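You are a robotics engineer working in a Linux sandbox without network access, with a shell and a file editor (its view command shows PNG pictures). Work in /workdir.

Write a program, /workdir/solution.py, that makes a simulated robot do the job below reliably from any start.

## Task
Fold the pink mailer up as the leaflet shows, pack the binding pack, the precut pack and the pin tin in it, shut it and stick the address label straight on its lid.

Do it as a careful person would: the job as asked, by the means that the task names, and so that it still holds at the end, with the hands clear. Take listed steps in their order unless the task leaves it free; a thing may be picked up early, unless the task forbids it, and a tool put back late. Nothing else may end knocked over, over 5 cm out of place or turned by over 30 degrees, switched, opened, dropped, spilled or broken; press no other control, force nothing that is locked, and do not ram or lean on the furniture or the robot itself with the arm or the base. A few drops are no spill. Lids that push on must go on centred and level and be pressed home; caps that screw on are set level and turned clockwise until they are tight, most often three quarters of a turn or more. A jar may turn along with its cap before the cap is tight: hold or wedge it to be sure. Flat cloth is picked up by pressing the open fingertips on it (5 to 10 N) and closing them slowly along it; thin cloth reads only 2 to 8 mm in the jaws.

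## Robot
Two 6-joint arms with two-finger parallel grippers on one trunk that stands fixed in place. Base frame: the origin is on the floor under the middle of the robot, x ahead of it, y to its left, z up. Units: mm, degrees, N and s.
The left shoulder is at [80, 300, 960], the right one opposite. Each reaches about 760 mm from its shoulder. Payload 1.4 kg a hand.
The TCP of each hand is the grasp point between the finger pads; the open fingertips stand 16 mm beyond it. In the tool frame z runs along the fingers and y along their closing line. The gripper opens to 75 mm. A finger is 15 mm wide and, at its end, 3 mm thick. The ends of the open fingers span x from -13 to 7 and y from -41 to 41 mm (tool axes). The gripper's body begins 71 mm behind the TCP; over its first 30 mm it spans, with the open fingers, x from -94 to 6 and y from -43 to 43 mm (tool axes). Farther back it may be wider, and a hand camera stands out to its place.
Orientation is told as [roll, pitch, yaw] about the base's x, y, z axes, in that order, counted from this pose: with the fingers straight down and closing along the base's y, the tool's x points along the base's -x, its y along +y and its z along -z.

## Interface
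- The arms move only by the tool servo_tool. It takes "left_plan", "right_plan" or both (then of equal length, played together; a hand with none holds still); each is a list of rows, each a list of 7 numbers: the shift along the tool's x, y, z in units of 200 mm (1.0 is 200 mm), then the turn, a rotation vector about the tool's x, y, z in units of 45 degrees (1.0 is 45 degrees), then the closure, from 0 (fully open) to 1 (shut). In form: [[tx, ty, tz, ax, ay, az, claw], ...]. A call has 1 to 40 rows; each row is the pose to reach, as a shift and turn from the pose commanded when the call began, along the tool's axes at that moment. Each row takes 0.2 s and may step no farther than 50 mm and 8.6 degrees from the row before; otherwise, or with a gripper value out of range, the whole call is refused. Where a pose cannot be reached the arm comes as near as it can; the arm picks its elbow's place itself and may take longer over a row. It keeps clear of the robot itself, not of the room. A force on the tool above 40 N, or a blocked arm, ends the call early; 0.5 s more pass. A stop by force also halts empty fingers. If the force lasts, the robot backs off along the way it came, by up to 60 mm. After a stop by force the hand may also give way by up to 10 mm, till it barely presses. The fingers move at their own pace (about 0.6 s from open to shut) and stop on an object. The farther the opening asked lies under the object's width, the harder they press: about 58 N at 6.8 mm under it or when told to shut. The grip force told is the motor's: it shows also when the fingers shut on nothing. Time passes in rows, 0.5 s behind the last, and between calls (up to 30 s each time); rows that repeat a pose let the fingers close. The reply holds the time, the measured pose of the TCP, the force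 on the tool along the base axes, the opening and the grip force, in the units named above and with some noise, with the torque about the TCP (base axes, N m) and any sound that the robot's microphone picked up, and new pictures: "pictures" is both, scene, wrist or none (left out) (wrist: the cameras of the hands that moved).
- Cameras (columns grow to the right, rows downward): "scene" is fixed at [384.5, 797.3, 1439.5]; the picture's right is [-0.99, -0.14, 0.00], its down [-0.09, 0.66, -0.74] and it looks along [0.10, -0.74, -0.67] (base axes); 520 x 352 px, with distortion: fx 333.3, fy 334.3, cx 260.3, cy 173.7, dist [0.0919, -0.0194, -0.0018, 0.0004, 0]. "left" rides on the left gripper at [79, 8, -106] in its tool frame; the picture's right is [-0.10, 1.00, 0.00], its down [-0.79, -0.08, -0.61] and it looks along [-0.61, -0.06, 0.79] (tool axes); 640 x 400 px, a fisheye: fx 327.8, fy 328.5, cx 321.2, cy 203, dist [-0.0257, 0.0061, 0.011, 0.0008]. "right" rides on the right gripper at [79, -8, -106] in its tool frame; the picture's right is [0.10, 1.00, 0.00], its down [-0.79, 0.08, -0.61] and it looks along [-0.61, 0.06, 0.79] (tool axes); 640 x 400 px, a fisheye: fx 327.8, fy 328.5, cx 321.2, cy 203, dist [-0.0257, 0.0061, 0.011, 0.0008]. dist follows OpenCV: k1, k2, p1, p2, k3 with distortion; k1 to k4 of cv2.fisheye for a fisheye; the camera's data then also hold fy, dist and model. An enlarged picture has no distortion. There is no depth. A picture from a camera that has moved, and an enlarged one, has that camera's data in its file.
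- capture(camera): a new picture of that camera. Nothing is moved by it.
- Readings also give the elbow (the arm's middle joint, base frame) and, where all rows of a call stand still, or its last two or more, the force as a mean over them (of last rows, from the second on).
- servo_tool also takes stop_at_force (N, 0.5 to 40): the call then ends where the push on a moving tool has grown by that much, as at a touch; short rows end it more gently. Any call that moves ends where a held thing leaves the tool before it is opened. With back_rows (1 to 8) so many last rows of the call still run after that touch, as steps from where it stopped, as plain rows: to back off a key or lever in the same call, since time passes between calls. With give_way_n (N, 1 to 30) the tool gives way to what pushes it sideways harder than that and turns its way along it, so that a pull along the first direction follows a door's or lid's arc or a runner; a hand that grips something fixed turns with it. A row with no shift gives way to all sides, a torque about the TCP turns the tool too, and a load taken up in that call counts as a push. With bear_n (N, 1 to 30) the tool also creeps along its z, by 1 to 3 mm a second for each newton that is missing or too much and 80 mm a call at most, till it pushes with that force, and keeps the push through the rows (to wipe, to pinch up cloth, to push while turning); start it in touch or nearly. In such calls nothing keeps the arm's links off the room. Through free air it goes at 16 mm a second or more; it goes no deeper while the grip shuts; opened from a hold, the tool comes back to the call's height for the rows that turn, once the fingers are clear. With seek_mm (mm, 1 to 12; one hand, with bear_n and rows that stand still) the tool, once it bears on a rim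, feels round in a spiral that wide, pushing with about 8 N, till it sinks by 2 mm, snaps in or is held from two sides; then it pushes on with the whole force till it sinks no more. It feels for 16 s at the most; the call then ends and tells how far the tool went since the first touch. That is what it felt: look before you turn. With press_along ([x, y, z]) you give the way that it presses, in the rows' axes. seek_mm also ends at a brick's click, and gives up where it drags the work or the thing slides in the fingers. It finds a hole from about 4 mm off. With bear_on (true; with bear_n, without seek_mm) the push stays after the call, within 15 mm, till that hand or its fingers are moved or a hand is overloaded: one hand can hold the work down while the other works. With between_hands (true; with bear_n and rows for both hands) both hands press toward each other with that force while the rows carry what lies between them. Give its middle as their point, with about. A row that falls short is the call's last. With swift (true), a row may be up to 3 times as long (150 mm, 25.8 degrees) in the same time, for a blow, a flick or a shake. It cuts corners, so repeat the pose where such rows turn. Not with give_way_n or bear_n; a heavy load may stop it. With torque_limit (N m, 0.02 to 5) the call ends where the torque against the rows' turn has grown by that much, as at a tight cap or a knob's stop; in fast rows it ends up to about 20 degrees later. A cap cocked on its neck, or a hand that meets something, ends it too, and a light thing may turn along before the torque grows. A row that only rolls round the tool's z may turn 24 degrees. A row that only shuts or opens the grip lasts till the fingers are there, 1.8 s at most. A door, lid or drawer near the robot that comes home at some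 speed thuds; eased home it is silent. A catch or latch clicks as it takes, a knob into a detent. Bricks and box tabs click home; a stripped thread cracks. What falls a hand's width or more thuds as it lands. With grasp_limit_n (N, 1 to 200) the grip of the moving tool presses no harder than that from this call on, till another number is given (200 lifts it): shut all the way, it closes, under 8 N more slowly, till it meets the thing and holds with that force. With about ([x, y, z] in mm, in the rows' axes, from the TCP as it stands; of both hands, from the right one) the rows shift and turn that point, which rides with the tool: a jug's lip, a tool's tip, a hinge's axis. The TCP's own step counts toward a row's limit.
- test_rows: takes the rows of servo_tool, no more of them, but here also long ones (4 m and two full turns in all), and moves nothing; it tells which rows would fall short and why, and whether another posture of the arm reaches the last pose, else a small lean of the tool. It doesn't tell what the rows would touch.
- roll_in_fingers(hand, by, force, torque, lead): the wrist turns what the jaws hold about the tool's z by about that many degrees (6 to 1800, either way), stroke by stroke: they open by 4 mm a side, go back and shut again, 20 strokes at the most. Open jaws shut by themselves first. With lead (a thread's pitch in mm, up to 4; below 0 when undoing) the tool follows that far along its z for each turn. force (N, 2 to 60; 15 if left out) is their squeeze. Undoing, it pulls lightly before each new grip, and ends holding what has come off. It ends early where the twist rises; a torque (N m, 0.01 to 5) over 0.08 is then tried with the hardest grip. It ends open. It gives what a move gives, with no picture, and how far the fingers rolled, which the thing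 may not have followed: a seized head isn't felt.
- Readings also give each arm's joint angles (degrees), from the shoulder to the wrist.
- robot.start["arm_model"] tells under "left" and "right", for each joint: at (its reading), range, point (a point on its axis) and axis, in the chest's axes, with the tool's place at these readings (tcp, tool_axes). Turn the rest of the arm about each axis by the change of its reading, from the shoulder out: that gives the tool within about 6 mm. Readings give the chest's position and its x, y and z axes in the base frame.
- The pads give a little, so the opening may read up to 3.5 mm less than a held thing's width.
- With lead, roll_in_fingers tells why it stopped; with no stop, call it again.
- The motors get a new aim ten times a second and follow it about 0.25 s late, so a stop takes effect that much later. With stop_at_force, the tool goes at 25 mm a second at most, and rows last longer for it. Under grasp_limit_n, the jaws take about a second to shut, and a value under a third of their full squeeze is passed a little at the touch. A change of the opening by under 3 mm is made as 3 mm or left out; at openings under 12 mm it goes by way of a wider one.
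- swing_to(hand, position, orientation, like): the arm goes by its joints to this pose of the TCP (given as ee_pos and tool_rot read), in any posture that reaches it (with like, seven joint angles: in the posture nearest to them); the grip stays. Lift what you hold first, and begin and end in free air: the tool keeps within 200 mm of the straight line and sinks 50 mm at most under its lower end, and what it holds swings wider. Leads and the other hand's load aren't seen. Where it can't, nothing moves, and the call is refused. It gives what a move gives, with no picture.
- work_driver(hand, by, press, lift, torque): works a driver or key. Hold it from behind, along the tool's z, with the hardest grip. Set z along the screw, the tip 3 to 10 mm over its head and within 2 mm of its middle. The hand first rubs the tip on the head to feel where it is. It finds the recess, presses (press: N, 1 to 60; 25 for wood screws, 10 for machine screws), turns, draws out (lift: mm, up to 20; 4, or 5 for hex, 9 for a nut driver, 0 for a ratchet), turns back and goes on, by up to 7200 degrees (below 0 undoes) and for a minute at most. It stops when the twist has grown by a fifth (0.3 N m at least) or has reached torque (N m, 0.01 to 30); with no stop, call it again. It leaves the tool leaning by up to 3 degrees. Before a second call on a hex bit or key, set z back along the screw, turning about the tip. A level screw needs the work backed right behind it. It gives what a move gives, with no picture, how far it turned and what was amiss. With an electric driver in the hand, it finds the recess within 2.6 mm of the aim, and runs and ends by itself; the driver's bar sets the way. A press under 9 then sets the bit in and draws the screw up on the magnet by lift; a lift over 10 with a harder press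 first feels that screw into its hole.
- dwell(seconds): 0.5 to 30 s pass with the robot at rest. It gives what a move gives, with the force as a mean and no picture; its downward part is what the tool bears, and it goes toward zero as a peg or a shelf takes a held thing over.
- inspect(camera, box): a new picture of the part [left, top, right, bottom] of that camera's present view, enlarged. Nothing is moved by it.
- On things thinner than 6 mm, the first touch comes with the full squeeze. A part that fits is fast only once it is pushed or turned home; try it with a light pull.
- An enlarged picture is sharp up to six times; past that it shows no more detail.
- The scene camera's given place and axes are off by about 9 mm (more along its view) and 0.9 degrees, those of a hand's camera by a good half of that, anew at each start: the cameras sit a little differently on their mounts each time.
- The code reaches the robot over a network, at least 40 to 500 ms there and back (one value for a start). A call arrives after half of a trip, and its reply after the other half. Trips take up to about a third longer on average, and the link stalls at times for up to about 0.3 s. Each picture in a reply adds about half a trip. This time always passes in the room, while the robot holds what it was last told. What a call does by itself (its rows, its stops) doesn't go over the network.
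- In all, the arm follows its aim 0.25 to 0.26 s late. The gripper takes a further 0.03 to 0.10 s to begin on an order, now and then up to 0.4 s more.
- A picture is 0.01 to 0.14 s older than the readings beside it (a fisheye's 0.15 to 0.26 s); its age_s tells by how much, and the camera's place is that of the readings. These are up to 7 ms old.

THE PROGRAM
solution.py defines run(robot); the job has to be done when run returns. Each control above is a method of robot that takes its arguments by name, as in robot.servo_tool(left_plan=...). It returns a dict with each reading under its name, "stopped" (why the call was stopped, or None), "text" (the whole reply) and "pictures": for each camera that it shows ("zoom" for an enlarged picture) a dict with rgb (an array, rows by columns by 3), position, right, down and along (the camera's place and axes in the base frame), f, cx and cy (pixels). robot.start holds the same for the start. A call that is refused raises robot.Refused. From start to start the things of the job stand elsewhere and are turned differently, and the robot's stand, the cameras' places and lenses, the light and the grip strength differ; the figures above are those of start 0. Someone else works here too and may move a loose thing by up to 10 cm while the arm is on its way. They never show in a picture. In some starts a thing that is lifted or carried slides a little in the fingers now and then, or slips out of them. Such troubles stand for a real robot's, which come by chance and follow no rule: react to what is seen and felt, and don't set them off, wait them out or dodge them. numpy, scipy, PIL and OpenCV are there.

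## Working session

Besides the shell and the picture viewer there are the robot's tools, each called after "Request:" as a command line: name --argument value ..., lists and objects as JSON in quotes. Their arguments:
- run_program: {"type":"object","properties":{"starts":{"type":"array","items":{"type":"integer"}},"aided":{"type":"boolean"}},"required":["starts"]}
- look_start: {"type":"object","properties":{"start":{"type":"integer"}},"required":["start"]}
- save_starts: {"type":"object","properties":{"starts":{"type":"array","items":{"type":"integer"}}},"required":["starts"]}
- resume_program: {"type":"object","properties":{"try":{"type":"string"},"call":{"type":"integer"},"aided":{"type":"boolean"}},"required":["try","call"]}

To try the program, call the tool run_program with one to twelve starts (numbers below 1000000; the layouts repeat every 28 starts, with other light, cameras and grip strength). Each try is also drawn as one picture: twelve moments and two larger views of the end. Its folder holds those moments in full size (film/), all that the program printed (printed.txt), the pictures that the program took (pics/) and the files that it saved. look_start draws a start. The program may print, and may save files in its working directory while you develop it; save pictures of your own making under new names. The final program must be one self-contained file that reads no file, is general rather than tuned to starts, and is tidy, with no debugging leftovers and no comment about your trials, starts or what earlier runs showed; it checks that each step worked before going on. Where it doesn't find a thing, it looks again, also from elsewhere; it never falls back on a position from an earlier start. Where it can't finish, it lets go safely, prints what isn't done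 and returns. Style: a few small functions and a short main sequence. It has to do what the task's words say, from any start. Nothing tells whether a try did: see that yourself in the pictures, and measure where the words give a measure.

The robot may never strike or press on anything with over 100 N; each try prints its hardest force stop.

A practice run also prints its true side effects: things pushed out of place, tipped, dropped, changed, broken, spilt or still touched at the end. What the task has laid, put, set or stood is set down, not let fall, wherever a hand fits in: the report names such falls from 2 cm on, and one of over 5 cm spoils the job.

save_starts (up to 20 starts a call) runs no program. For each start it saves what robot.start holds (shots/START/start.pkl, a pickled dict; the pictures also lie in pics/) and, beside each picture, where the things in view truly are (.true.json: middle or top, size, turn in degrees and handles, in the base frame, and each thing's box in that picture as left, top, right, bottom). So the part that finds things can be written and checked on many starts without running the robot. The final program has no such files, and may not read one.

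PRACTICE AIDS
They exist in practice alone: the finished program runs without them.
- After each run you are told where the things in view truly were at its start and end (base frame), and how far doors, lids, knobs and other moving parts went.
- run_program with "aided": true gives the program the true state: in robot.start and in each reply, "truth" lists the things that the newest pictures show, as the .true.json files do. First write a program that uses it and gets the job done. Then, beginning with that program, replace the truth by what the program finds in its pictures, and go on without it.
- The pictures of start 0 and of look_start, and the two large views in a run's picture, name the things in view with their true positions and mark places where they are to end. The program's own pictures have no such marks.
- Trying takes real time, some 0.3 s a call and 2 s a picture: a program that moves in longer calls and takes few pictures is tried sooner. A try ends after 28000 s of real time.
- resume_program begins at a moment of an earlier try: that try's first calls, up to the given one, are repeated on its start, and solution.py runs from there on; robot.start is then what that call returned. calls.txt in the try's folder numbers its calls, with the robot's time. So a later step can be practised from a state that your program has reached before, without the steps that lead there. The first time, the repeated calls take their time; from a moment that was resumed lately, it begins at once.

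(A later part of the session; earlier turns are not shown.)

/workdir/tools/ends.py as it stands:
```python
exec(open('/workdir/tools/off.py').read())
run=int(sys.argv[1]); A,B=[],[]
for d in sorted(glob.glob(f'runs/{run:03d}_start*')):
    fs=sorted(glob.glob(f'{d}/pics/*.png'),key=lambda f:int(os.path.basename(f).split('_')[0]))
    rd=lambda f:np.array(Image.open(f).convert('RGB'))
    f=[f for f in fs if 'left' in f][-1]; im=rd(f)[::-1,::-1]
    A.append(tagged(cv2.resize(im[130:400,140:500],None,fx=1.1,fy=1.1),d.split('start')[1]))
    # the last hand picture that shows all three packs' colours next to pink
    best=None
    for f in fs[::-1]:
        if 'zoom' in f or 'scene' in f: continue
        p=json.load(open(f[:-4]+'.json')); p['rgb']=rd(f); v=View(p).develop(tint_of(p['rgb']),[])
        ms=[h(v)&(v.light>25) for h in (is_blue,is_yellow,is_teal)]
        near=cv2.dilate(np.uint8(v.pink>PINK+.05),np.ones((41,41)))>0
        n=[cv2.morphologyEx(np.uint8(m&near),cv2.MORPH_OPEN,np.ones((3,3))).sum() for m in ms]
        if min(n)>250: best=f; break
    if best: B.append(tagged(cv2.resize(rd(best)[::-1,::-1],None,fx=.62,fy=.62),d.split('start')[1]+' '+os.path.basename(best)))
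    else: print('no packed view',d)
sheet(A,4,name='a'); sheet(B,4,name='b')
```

Request:
run_program --starts '[166,169,170,171,172]'

```text
start 166: the program ran to its end; ended at 1942 s after 1038 calls; force stops 0; side effects: none; picture: runs/098_start166/film.png
truly, at the start (base frame, mm): pink mailer middle [325.0, 30.0, 741.0], turned -82.0 degrees; binding pack middle [300.0, -320.0, 748.0], turned -119.0 degrees; pink mailer inside top [329.0, 31.0, 742.0], turned -82.0 degrees; precut pack middle [403.0, 320.0, 748.0], turned -30.0 degrees; pin tin middle [500.0, 272.0, 748.0], turned 75.0 degrees; address label middle [511.0, -244.0, 815.0], turned -81.0 degrees; pink mailer right inner wall middle [353.0, -158.0, 741.0], turned to 0.0 degrees (shut 90.0, open 0.0); pink mailer left outer wall middle [307.0, 153.0, 741.0], turned to -0.0 degrees (shut 90.0, open 0.0); pink mailer right wall top middle [348.0, -126.0, 741.0], turned to 0.0 degrees (shut 90.0, open 0.0); pink mailer left wall top middle [302.0, 186.0, 741.0], turned to 0.0 degrees (shut 90.0, open 0.0); pink mailer right outer wall middle [343.0, -93.0, 741.0], turned to -0.0 degrees (shut 90.0, open 0.0); pink mailer left front ear middle [221.0, 133.0, 741.0], turned to -0.0 degrees (shut 90.0, open 0.0); pink mailer left back ear middle [395.0, 159.0, 741.0], turned to 0.0 degrees (shut 90.0, open 0.0); pink mailer left inner wall middle [298.0, 219.0, 741.0], turned to 0.0 degrees (shut 90.0, open 0.0); pink mailer right back ear middle [429.0, -73.0, 741.0], turned to 0.0 degrees (shut 90.0, open 0.0); pink mailer right front ear middle [255.0, -98.0, 741.0], turned to -0.0 degrees (shut 90.0, open 0.0)
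truly, at the end (base frame, mm): address label middle [425.0, -55.0, 802.0], turned -77.0 degrees; cone pin middle [360.0, -525.0, 784.0], turned -90.0 degrees; cone pin middle [405.0, -525.0, 784.0], turned -90.0 degrees; cone pin middle [450.0, -525.0, 784.0], turned -90.0 degrees
truly, parts that move: pink mailer right inner wall turns from 90 (shut) to 0 (open) degrees: 0 at the start, 0 to 105.3 on the way, 91.2 at the end; pink mailer left outer wall turns from 90 (shut) to 0 (open) degrees: -0 at the start, -8.5 to 90.4 on the way, 89.6 at the end; pink mailer right wall top turns from 90 (shut) to 0 (open) degrees: 0 at the start, 0 to 103.9 on the way, 88.1 at the end; pink mailer left wall top turns from 90 (shut) to 0 (open) degrees: 0 at the start, -13.3 to 102.7 on the way, 89.4 at the end; pink mailer right outer wall turns from 90 (shut) to 0 (open) degrees: -0 at the start, -0 to 90.4 on the way, 89.6 at the end; pink mailer left front ear turns from 90 (shut) to 0 (open) degrees: -0 at the start, -1.8 to 148.7 on the way, 89.5 at the end; pink mailer left back ear turns from 90 (shut) to 0 (open) degrees: 0 at the start, -79.9 to 141.6 on the way, 89.5 at the end; pink mailer left inner wall turns from 90 (shut) to 0 (open) degrees: 0 at the start, -13.6 to 107.5 on the way, 89.9 at the end
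stopped in row 5 (left hand): the held thing left the tool; the commanded pose is now the measured one
The mailer is packed, shut and labelled.

start 169: the program ran to its end; ended at 1957 s after 992 calls; force stops 0; side effects: none; picture: runs/098_start169/film.png
truly, at the start (base frame, mm): pink mailer middle [480.0, 1.0, 741.0], turned 49.0 degrees; binding pack middle [279.0, -338.0, 748.0], turned 44.0 degrees; pink mailer inside top [477.0, 3.0, 742.0], turned 49.0 degrees; precut pack middle [478.0, 221.0, 748.0], turned -22.0 degrees; pin tin middle [502.0, 303.0, 748.0], turned -93.0 degrees; address label middle [484.0, -406.0, 815.0], turned -124.0 degrees; pink mailer lid middle [345.0, 116.0, 741.0], turned to 0.0 degrees (shut 90.0, open 0.0); pink mailer left inner wall middle [356.0, -144.0, 741.0], turned to 0.0 degrees (shut 90.0, open 0.0); pink mailer left wall top middle [378.0, -119.0, 741.0], turned to 0.0 degrees (shut 90.0, open 0.0); pink mailer tuck flap middle [281.0, 172.0, 741.0], turned to -0.0 degrees (shut 90.0, open 0.0); pink mailer left lid wing middle [274.0, 35.0, 741.0], turned to 0.0 degrees (shut 90.0, open 0.0); pink mailer left outer wall middle [399.0, -94.0, 741.0], turned to -0.0 degrees (shut 90.0, open 0.0); pink mailer left back ear middle [338.0, -31.0, 741.0], turned to 0.0 degrees (shut 90.0, open 0.0); pink mailer back wall middle [412.0, 59.0, 741.0], turned to -0.0 degrees (shut 90.0, open 0.0); pink mailer right lid wing middle [415.0, 200.0, 741.0], turned to 0.0 degrees (shut 90.0, open 0.0); pink mailer left front ear middle [471.0, -145.0, 741.0], turned to -0.0 degrees (shut 90.0, open 0.0)
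truly, at the end (base frame, mm): address label middle [441.0, -16.0, 802.0], turned -79.0 degrees; cone pin middle [360.0, -675.0, 784.0], turned -90.0 degrees; cone pin middle [405.0, -675.0, 784.0], turned -90.0 degrees; thread guide middle [435.0, -578.0, 753.0], turned -180.0 degrees; cone pin middle [450.0, -675.0, 784.0], turned -90.0 degrees
truly, parts that move: pink mailer lid turns from 90 (shut) to 0 (open) degrees: 0 at the start, -84 to 91.1 on the way, 91 at the end; pink mailer left inner wall turns from 90 (shut) to 0 (open) degrees: 0 at the start, -11.7 to 107.4 on the way, 90.2 at the end; pink mailer left wall top turns from 90 (shut) to 0 (open) degrees: 0 at the start, -11.3 to 103.7 on the way, 89.2 at the end; pink mailer tuck flap turns from 90 (shut) to 0 (open) degrees: -0 at the start, -0.3 to 120 on the way, 88.6 at the end; pink mailer left lid wing turns from 90 (shut) to 0 (open) degrees: 0 at the start, -0.3 to 152.8 on the way, 91.1 at the end; pink mailer left outer wall turns from 90 (shut) to 0 (open) degrees: -0 at the start, -8.2 to 90.4 on the way, 89.6 at the end; pink mailer left back ear turns from 90 (shut) to 0 (open) degrees: 0 at the start, -80.2 to 142.5 on the way, 89.5 at the end; pink mailer back wall turns from 90 (shut) to 0 (open) degrees: -0 at the start, -2.2 to 132.6 on the way, 91 at the end
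the pin tin is not between the fingers
The mailer is packed, shut and labelled.

start 170: the program ran to its end; ended at 2129 s after 981 calls; force stops 0; side effects: none; picture: runs/098_start170/film.png
truly, at the start (base frame, mm): pink mailer middle [444.0, 93.0, 741.0], turned -124.0 degrees; binding pack middle [422.0, -274.0, 748.0], turned 105.0 degrees; pink mailer inside top [448.0, 91.0, 742.0], turned -124.0 degrees; precut pack middle [611.0, 369.0, 748.0], turned -4.0 degrees; pin tin middle [495.0, 356.0, 748.0], turned 121.0 degrees; address label middle [644.0, -234.0, 815.0], turned -81.0 degrees; pink mailer front wall middle [371.0, 144.0, 741.0], turned to 0.0 degrees (shut 90.0, open 0.0); pink mailer right inner wall middle [337.0, -64.0, 741.0], turned to 0.0 degrees (shut 90.0, open 0.0); pink mailer right wall top middle [355.0, -37.0, 741.0], turned to 0.0 degrees (shut 90.0, open 0.0); pink mailer left front ear middle [438.0, 239.0, 741.0], turned to -0.0 degrees (shut 90.0, open 0.0); pink mailer right front ear middle [306.0, 46.0, 741.0], turned to -0.0 degrees (shut 90.0, open 0.0); pink mailer right outer wall middle [374.0, -10.0, 741.0], turned to -0.0 degrees (shut 90.0, open 0.0); pink mailer left outer wall middle [515.0, 196.0, 741.0], turned to -0.0 degrees (shut 90.0, open 0.0); pink mailer right back ear middle [451.0, -53.0, 741.0], turned to 0.0 degrees (shut 90.0, open 0.0); pink mailer left wall top middle [533.0, 223.0, 741.0], turned to 0.0 degrees (shut 90.0, open 0.0); pink mailer left inner wall middle [552.0, 250.0, 741.0], turned to 0.0 degrees (shut 90.0, open 0.0)
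truly, at the end (base frame, mm): address label middle [431.0, -61.0, 802.0], turned -75.0 degrees
truly, parts that move: pink mailer front wall turns from 90 (shut) to 0 (open) degrees: 0 at the start, 0 to 137.3 on the way, 89.4 at the end; pink mailer right inner wall turns from 90 (shut) to 0 (open) degrees: 0 at the start, 0 to 107.3 on the way, 91.6 at the end; pink mailer right wall top turns from 90 (shut) to 0 (open) degrees: 0 at the start, 0 to 104.1 on the way, 87.8 at the end; pink mailer left front ear turns from 90 (shut) to 0 (open) degrees: -0 at the start, -0.6 to 146.9 on the way, 90 at the end; pink mailer right front ear turns from 90 (shut) to 0 (open) degrees: -0 at the start, -0.6 to 145.8 on the way, 89.5 at the end; pink mailer right outer wall turns from 90 (shut) to 0 (open) degrees: -0 at the start, -0 to 90.4 on the way, 89.6 at the end; pink mailer left outer wall turns from 90 (shut) to 0 (open) degrees: -0 at the start, -6.9 to 90.4 on the way, 89.6 at the end; pink mailer right back ear turns from 90 (shut) to 0 (open) degrees: 0 at the start, -80.2 to 142.6 on the way, 89.5 at the end
The mailer is packed, shut and labelled.

start 171: the program ran to its end; ended at 2093 s after 915 calls; force stops 0; side effects: none; picture: runs/098_start171/film.png
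truly, at the start (base frame, mm): pink mailer middle [418.0, 45.0, 741.0], turned -67.0 degrees; binding pack middle [386.0, -326.0, 748.0], turned -99.0 degrees; pink mailer inside top [422.0, 47.0, 742.0], turned -67.0 degrees; precut pack middle [388.0, 339.0, 748.0], turned -50.0 degrees; pin tin middle [493.0, 287.0, 748.0], turned -81.0 degrees; address label middle [609.0, -232.0, 815.0], turned -79.0 degrees; cone pin middle [410.0, -575.0, 784.0], turned -90.0 degrees; cone pin middle [455.0, -575.0, 784.0], turned -90.0 degrees; cone pin middle [500.0, -575.0, 784.0], turned -90.0 degrees; thread guide middle [485.0, -478.0, 753.0], turned -180.0 degrees; square mast middle [550.0, -575.0, 834.0], turned -90.0 degrees; pink mailer left inner wall middle [344.0, 221.0, 741.0], turned to 0.0 degrees (shut 90.0, open 0.0); cone stand base middle [491.0, -760.0, 764.0], turned -90.0 degrees; pink mailer left wall top middle [357.0, 191.0, 741.0], turned to 0.0 degrees (shut 90.0, open 0.0); pink mailer left outer wall middle [370.0, 160.0, 741.0], turned to -0.0 degrees (shut 90.0, open 0.0); pink mailer left back ear middle [454.0, 187.0, 741.0], turned to 0.0 degrees (shut 90.0, open 0.0)
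truly, at the end (base frame, mm): address label middle [434.0, -53.0, 802.0], turned -76.0 degrees; cone pin middle [410.0, -575.0, 784.0], turned -90.0 degrees; cone pin middle [455.0, -575.0, 784.0], turned -90.0 degrees
truly, parts that move: pink mailer left inner wall turns from 90 (shut) to 0 (open) degrees: 0 at the start, -11.5 to 108.2 on the way, 90.6 at the end; pink mailer left wall top turns from 90 (shut) to 0 (open) degrees: 0 at the start, -11.3 to 102.4 on the way, 88.8 at the end; pink mailer left outer wall turns from 90 (shut) to 0 (open) degrees: -0 at the start, -7.7 to 90.4 on the way, 89.6 at the end; pink mailer left back ear turns from 90 (shut) to 0 (open) degrees: 0 at the start, -78.7 to 140.3 on the way, 89.5 at the end; pink mailer left front ear turns from 90 (shut) to 0 (open) degrees: -0 at the start, -3 to 150.2 on the way, 90 at the end; pink mailer front wall turns from 90 (shut) to 0 (open) degrees: 0 at the start, 0 to 138.9 on the way, 89.3 at the end; pink mailer back wall turns from 90 (shut) to 0 (open) degrees: -0 at the start, -1.1 to 158.4 on the way, 91 at the end; pink mailer left lid wing turns from 90 (shut) to 0 (open) degrees: 0 at the start, -1.4 to 155.3 on the way, 92.4 at the end
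The mailer is packed, shut and labelled.

start 172: the program ran to its end; ended at 1745 s after 923 calls; force stops 0; side effects: none; picture: runs/098_start172/film.png
truly, at the start (base frame, mm): pink mailer middle [437.0, 52.0, 741.0], turned -52.0 degrees; binding pack middle [590.0, -334.0, 748.0], turned -160.0 degrees; pink mailer inside top [440.0, 54.0, 742.0], turned -52.0 degrees; precut pack middle [613.0, 144.0, 750.0], turned -99.0 degrees; pin tin middle [562.0, 261.0, 750.0], turned 102.0 degrees; address label middle [694.0, -375.0, 815.0], turned -89.0 degrees; pink mailer left outer wall middle [360.0, 149.0, 741.0], turned to 0.0 degrees (shut 90.0, open 0.0); pink mailer left wall top middle [339.0, 176.0, 741.0], turned to -0.0 degrees (shut 90.0, open 0.0); pink mailer left inner wall middle [319.0, 201.0, 741.0], turned to -0.0 degrees (shut 90.0, open 0.0); pink mailer left back ear middle [433.0, 198.0, 741.0], turned to 0.0 degrees (shut 90.0, open 0.0); pink mailer left front ear middle [295.0, 89.0, 741.0], turned to -0.0 degrees (shut 90.0, open 0.0); cone pin middle [460.0, -675.0, 784.0], turned -90.0 degrees; pink mailer back wall middle [507.0, 107.0, 741.0], turned to -0.0 degrees (shut 90.0, open 0.0); pink mailer front wall middle [367.0, -4.0, 741.0], turned to 0.0 degrees (shut 90.0, open 0.0); pink mailer left lid wing middle [510.0, 248.0, 741.0], turned to 0.0 degrees (shut 90.0, open 0.0); cone pin middle [505.0, -675.0, 784.0], turned -90.0 degrees
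truly, at the end (base frame, mm): address label middle [440.0, -50.0, 802.0], turned -74.0 degrees
truly, parts that move: pink mailer left outer wall turns from 90 (shut) to 0 (open) degrees: 0 at the start, -8.2 to 90.4 on the way, 89.6 at the end; pink mailer left wall top turns from 90 (shut) to 0 (open) degrees: -0 at the start, -12.1 to 102.5 on the way, 88.9 at the end; pink mailer left inner wall turns from 90 (shut) to 0 (open) degrees: -0 at the start, -12.4 to 105.7 on the way, 90.5 at the end; pink mailer left back ear turns from 90 (shut) to 0 (open) degrees: 0 at the start, -79.1 to 140.4 on the way, 89.5 at the end; pink mailer left front ear turns from 90 (shut) to 0 (open) degrees: -0 at the start, -0.6 to 143.3 on the way, 89.5 at the end; pink mailer back wall turns from 90 (shut) to 0 (open) degrees: -0 at the start, -0.8 to 157.6 on the way, 91 at the end; pink mailer front wall turns from 90 (shut) to 0 (open) degrees: 0 at the start, 0 to 137.3 on the way, 89.4 at the end; pink mailer left lid wing turns from 90 (shut) to 0 (open) degrees: 0 at the start, -0.3 to 153.7 on the way, 92 at the end
The mailer is packed, shut and labelled.
```

```bash
cd /workdir && cmp solution.py clean098.py && echo same && python3 tools/ends.py 98; cat runs/098_*/printed.txt
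```

```text
same
stopped in row 5 (left hand): the held thing left the tool; the commanded pose is now the measured one
The mailer is packed, shut and labelled.
the pin tin is not between the fingers
The mailer is packed, shut and labelled.
The mailer is packed, shut and labelled.
The mailer is packed, shut and labelled.
The mailer is packed, shut and labelled.
```

View /workdir/view/a.png

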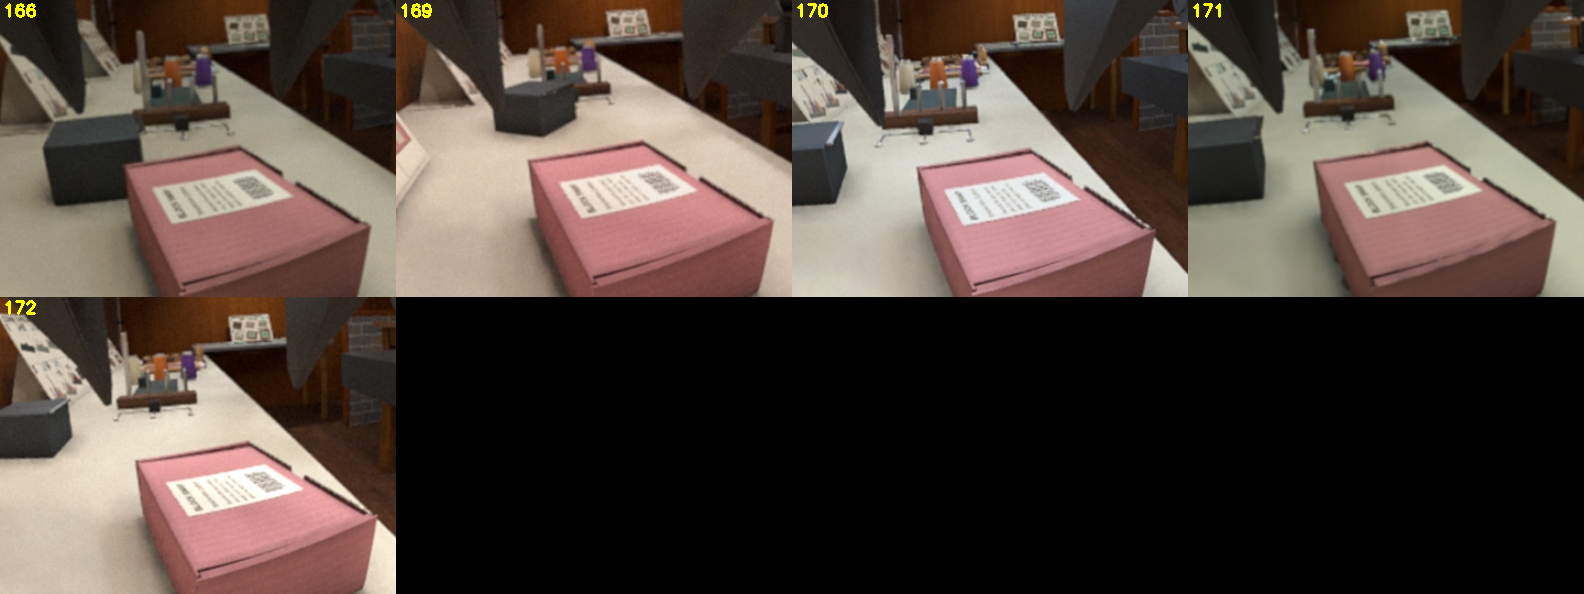

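View /workdir/view/b.png

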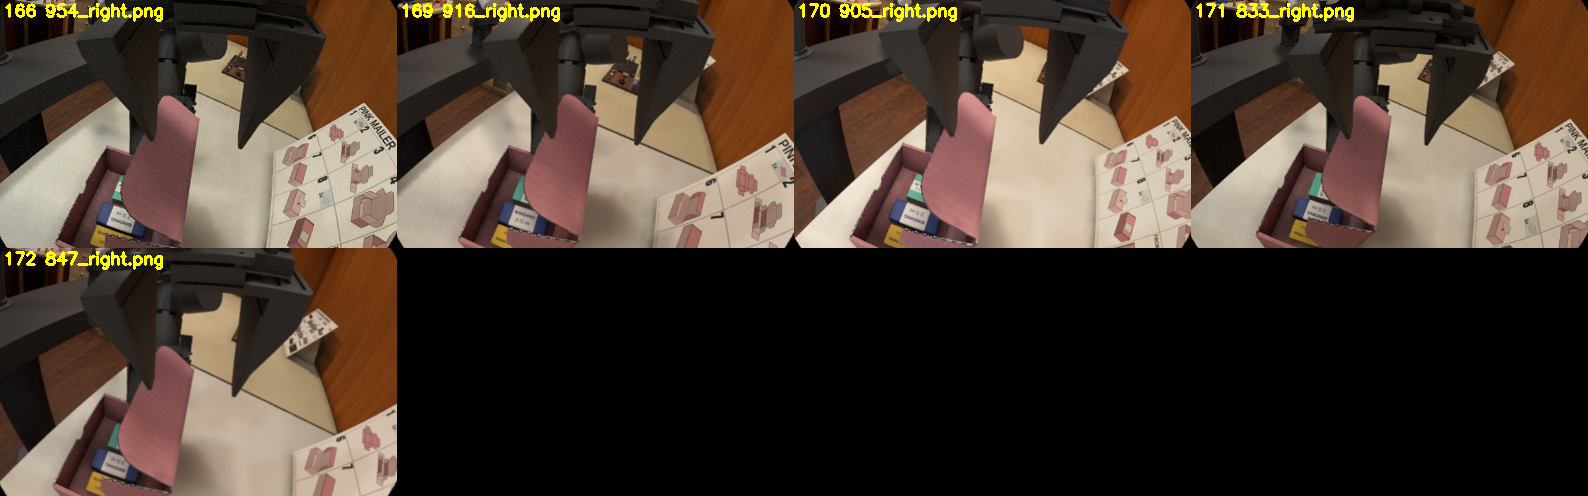

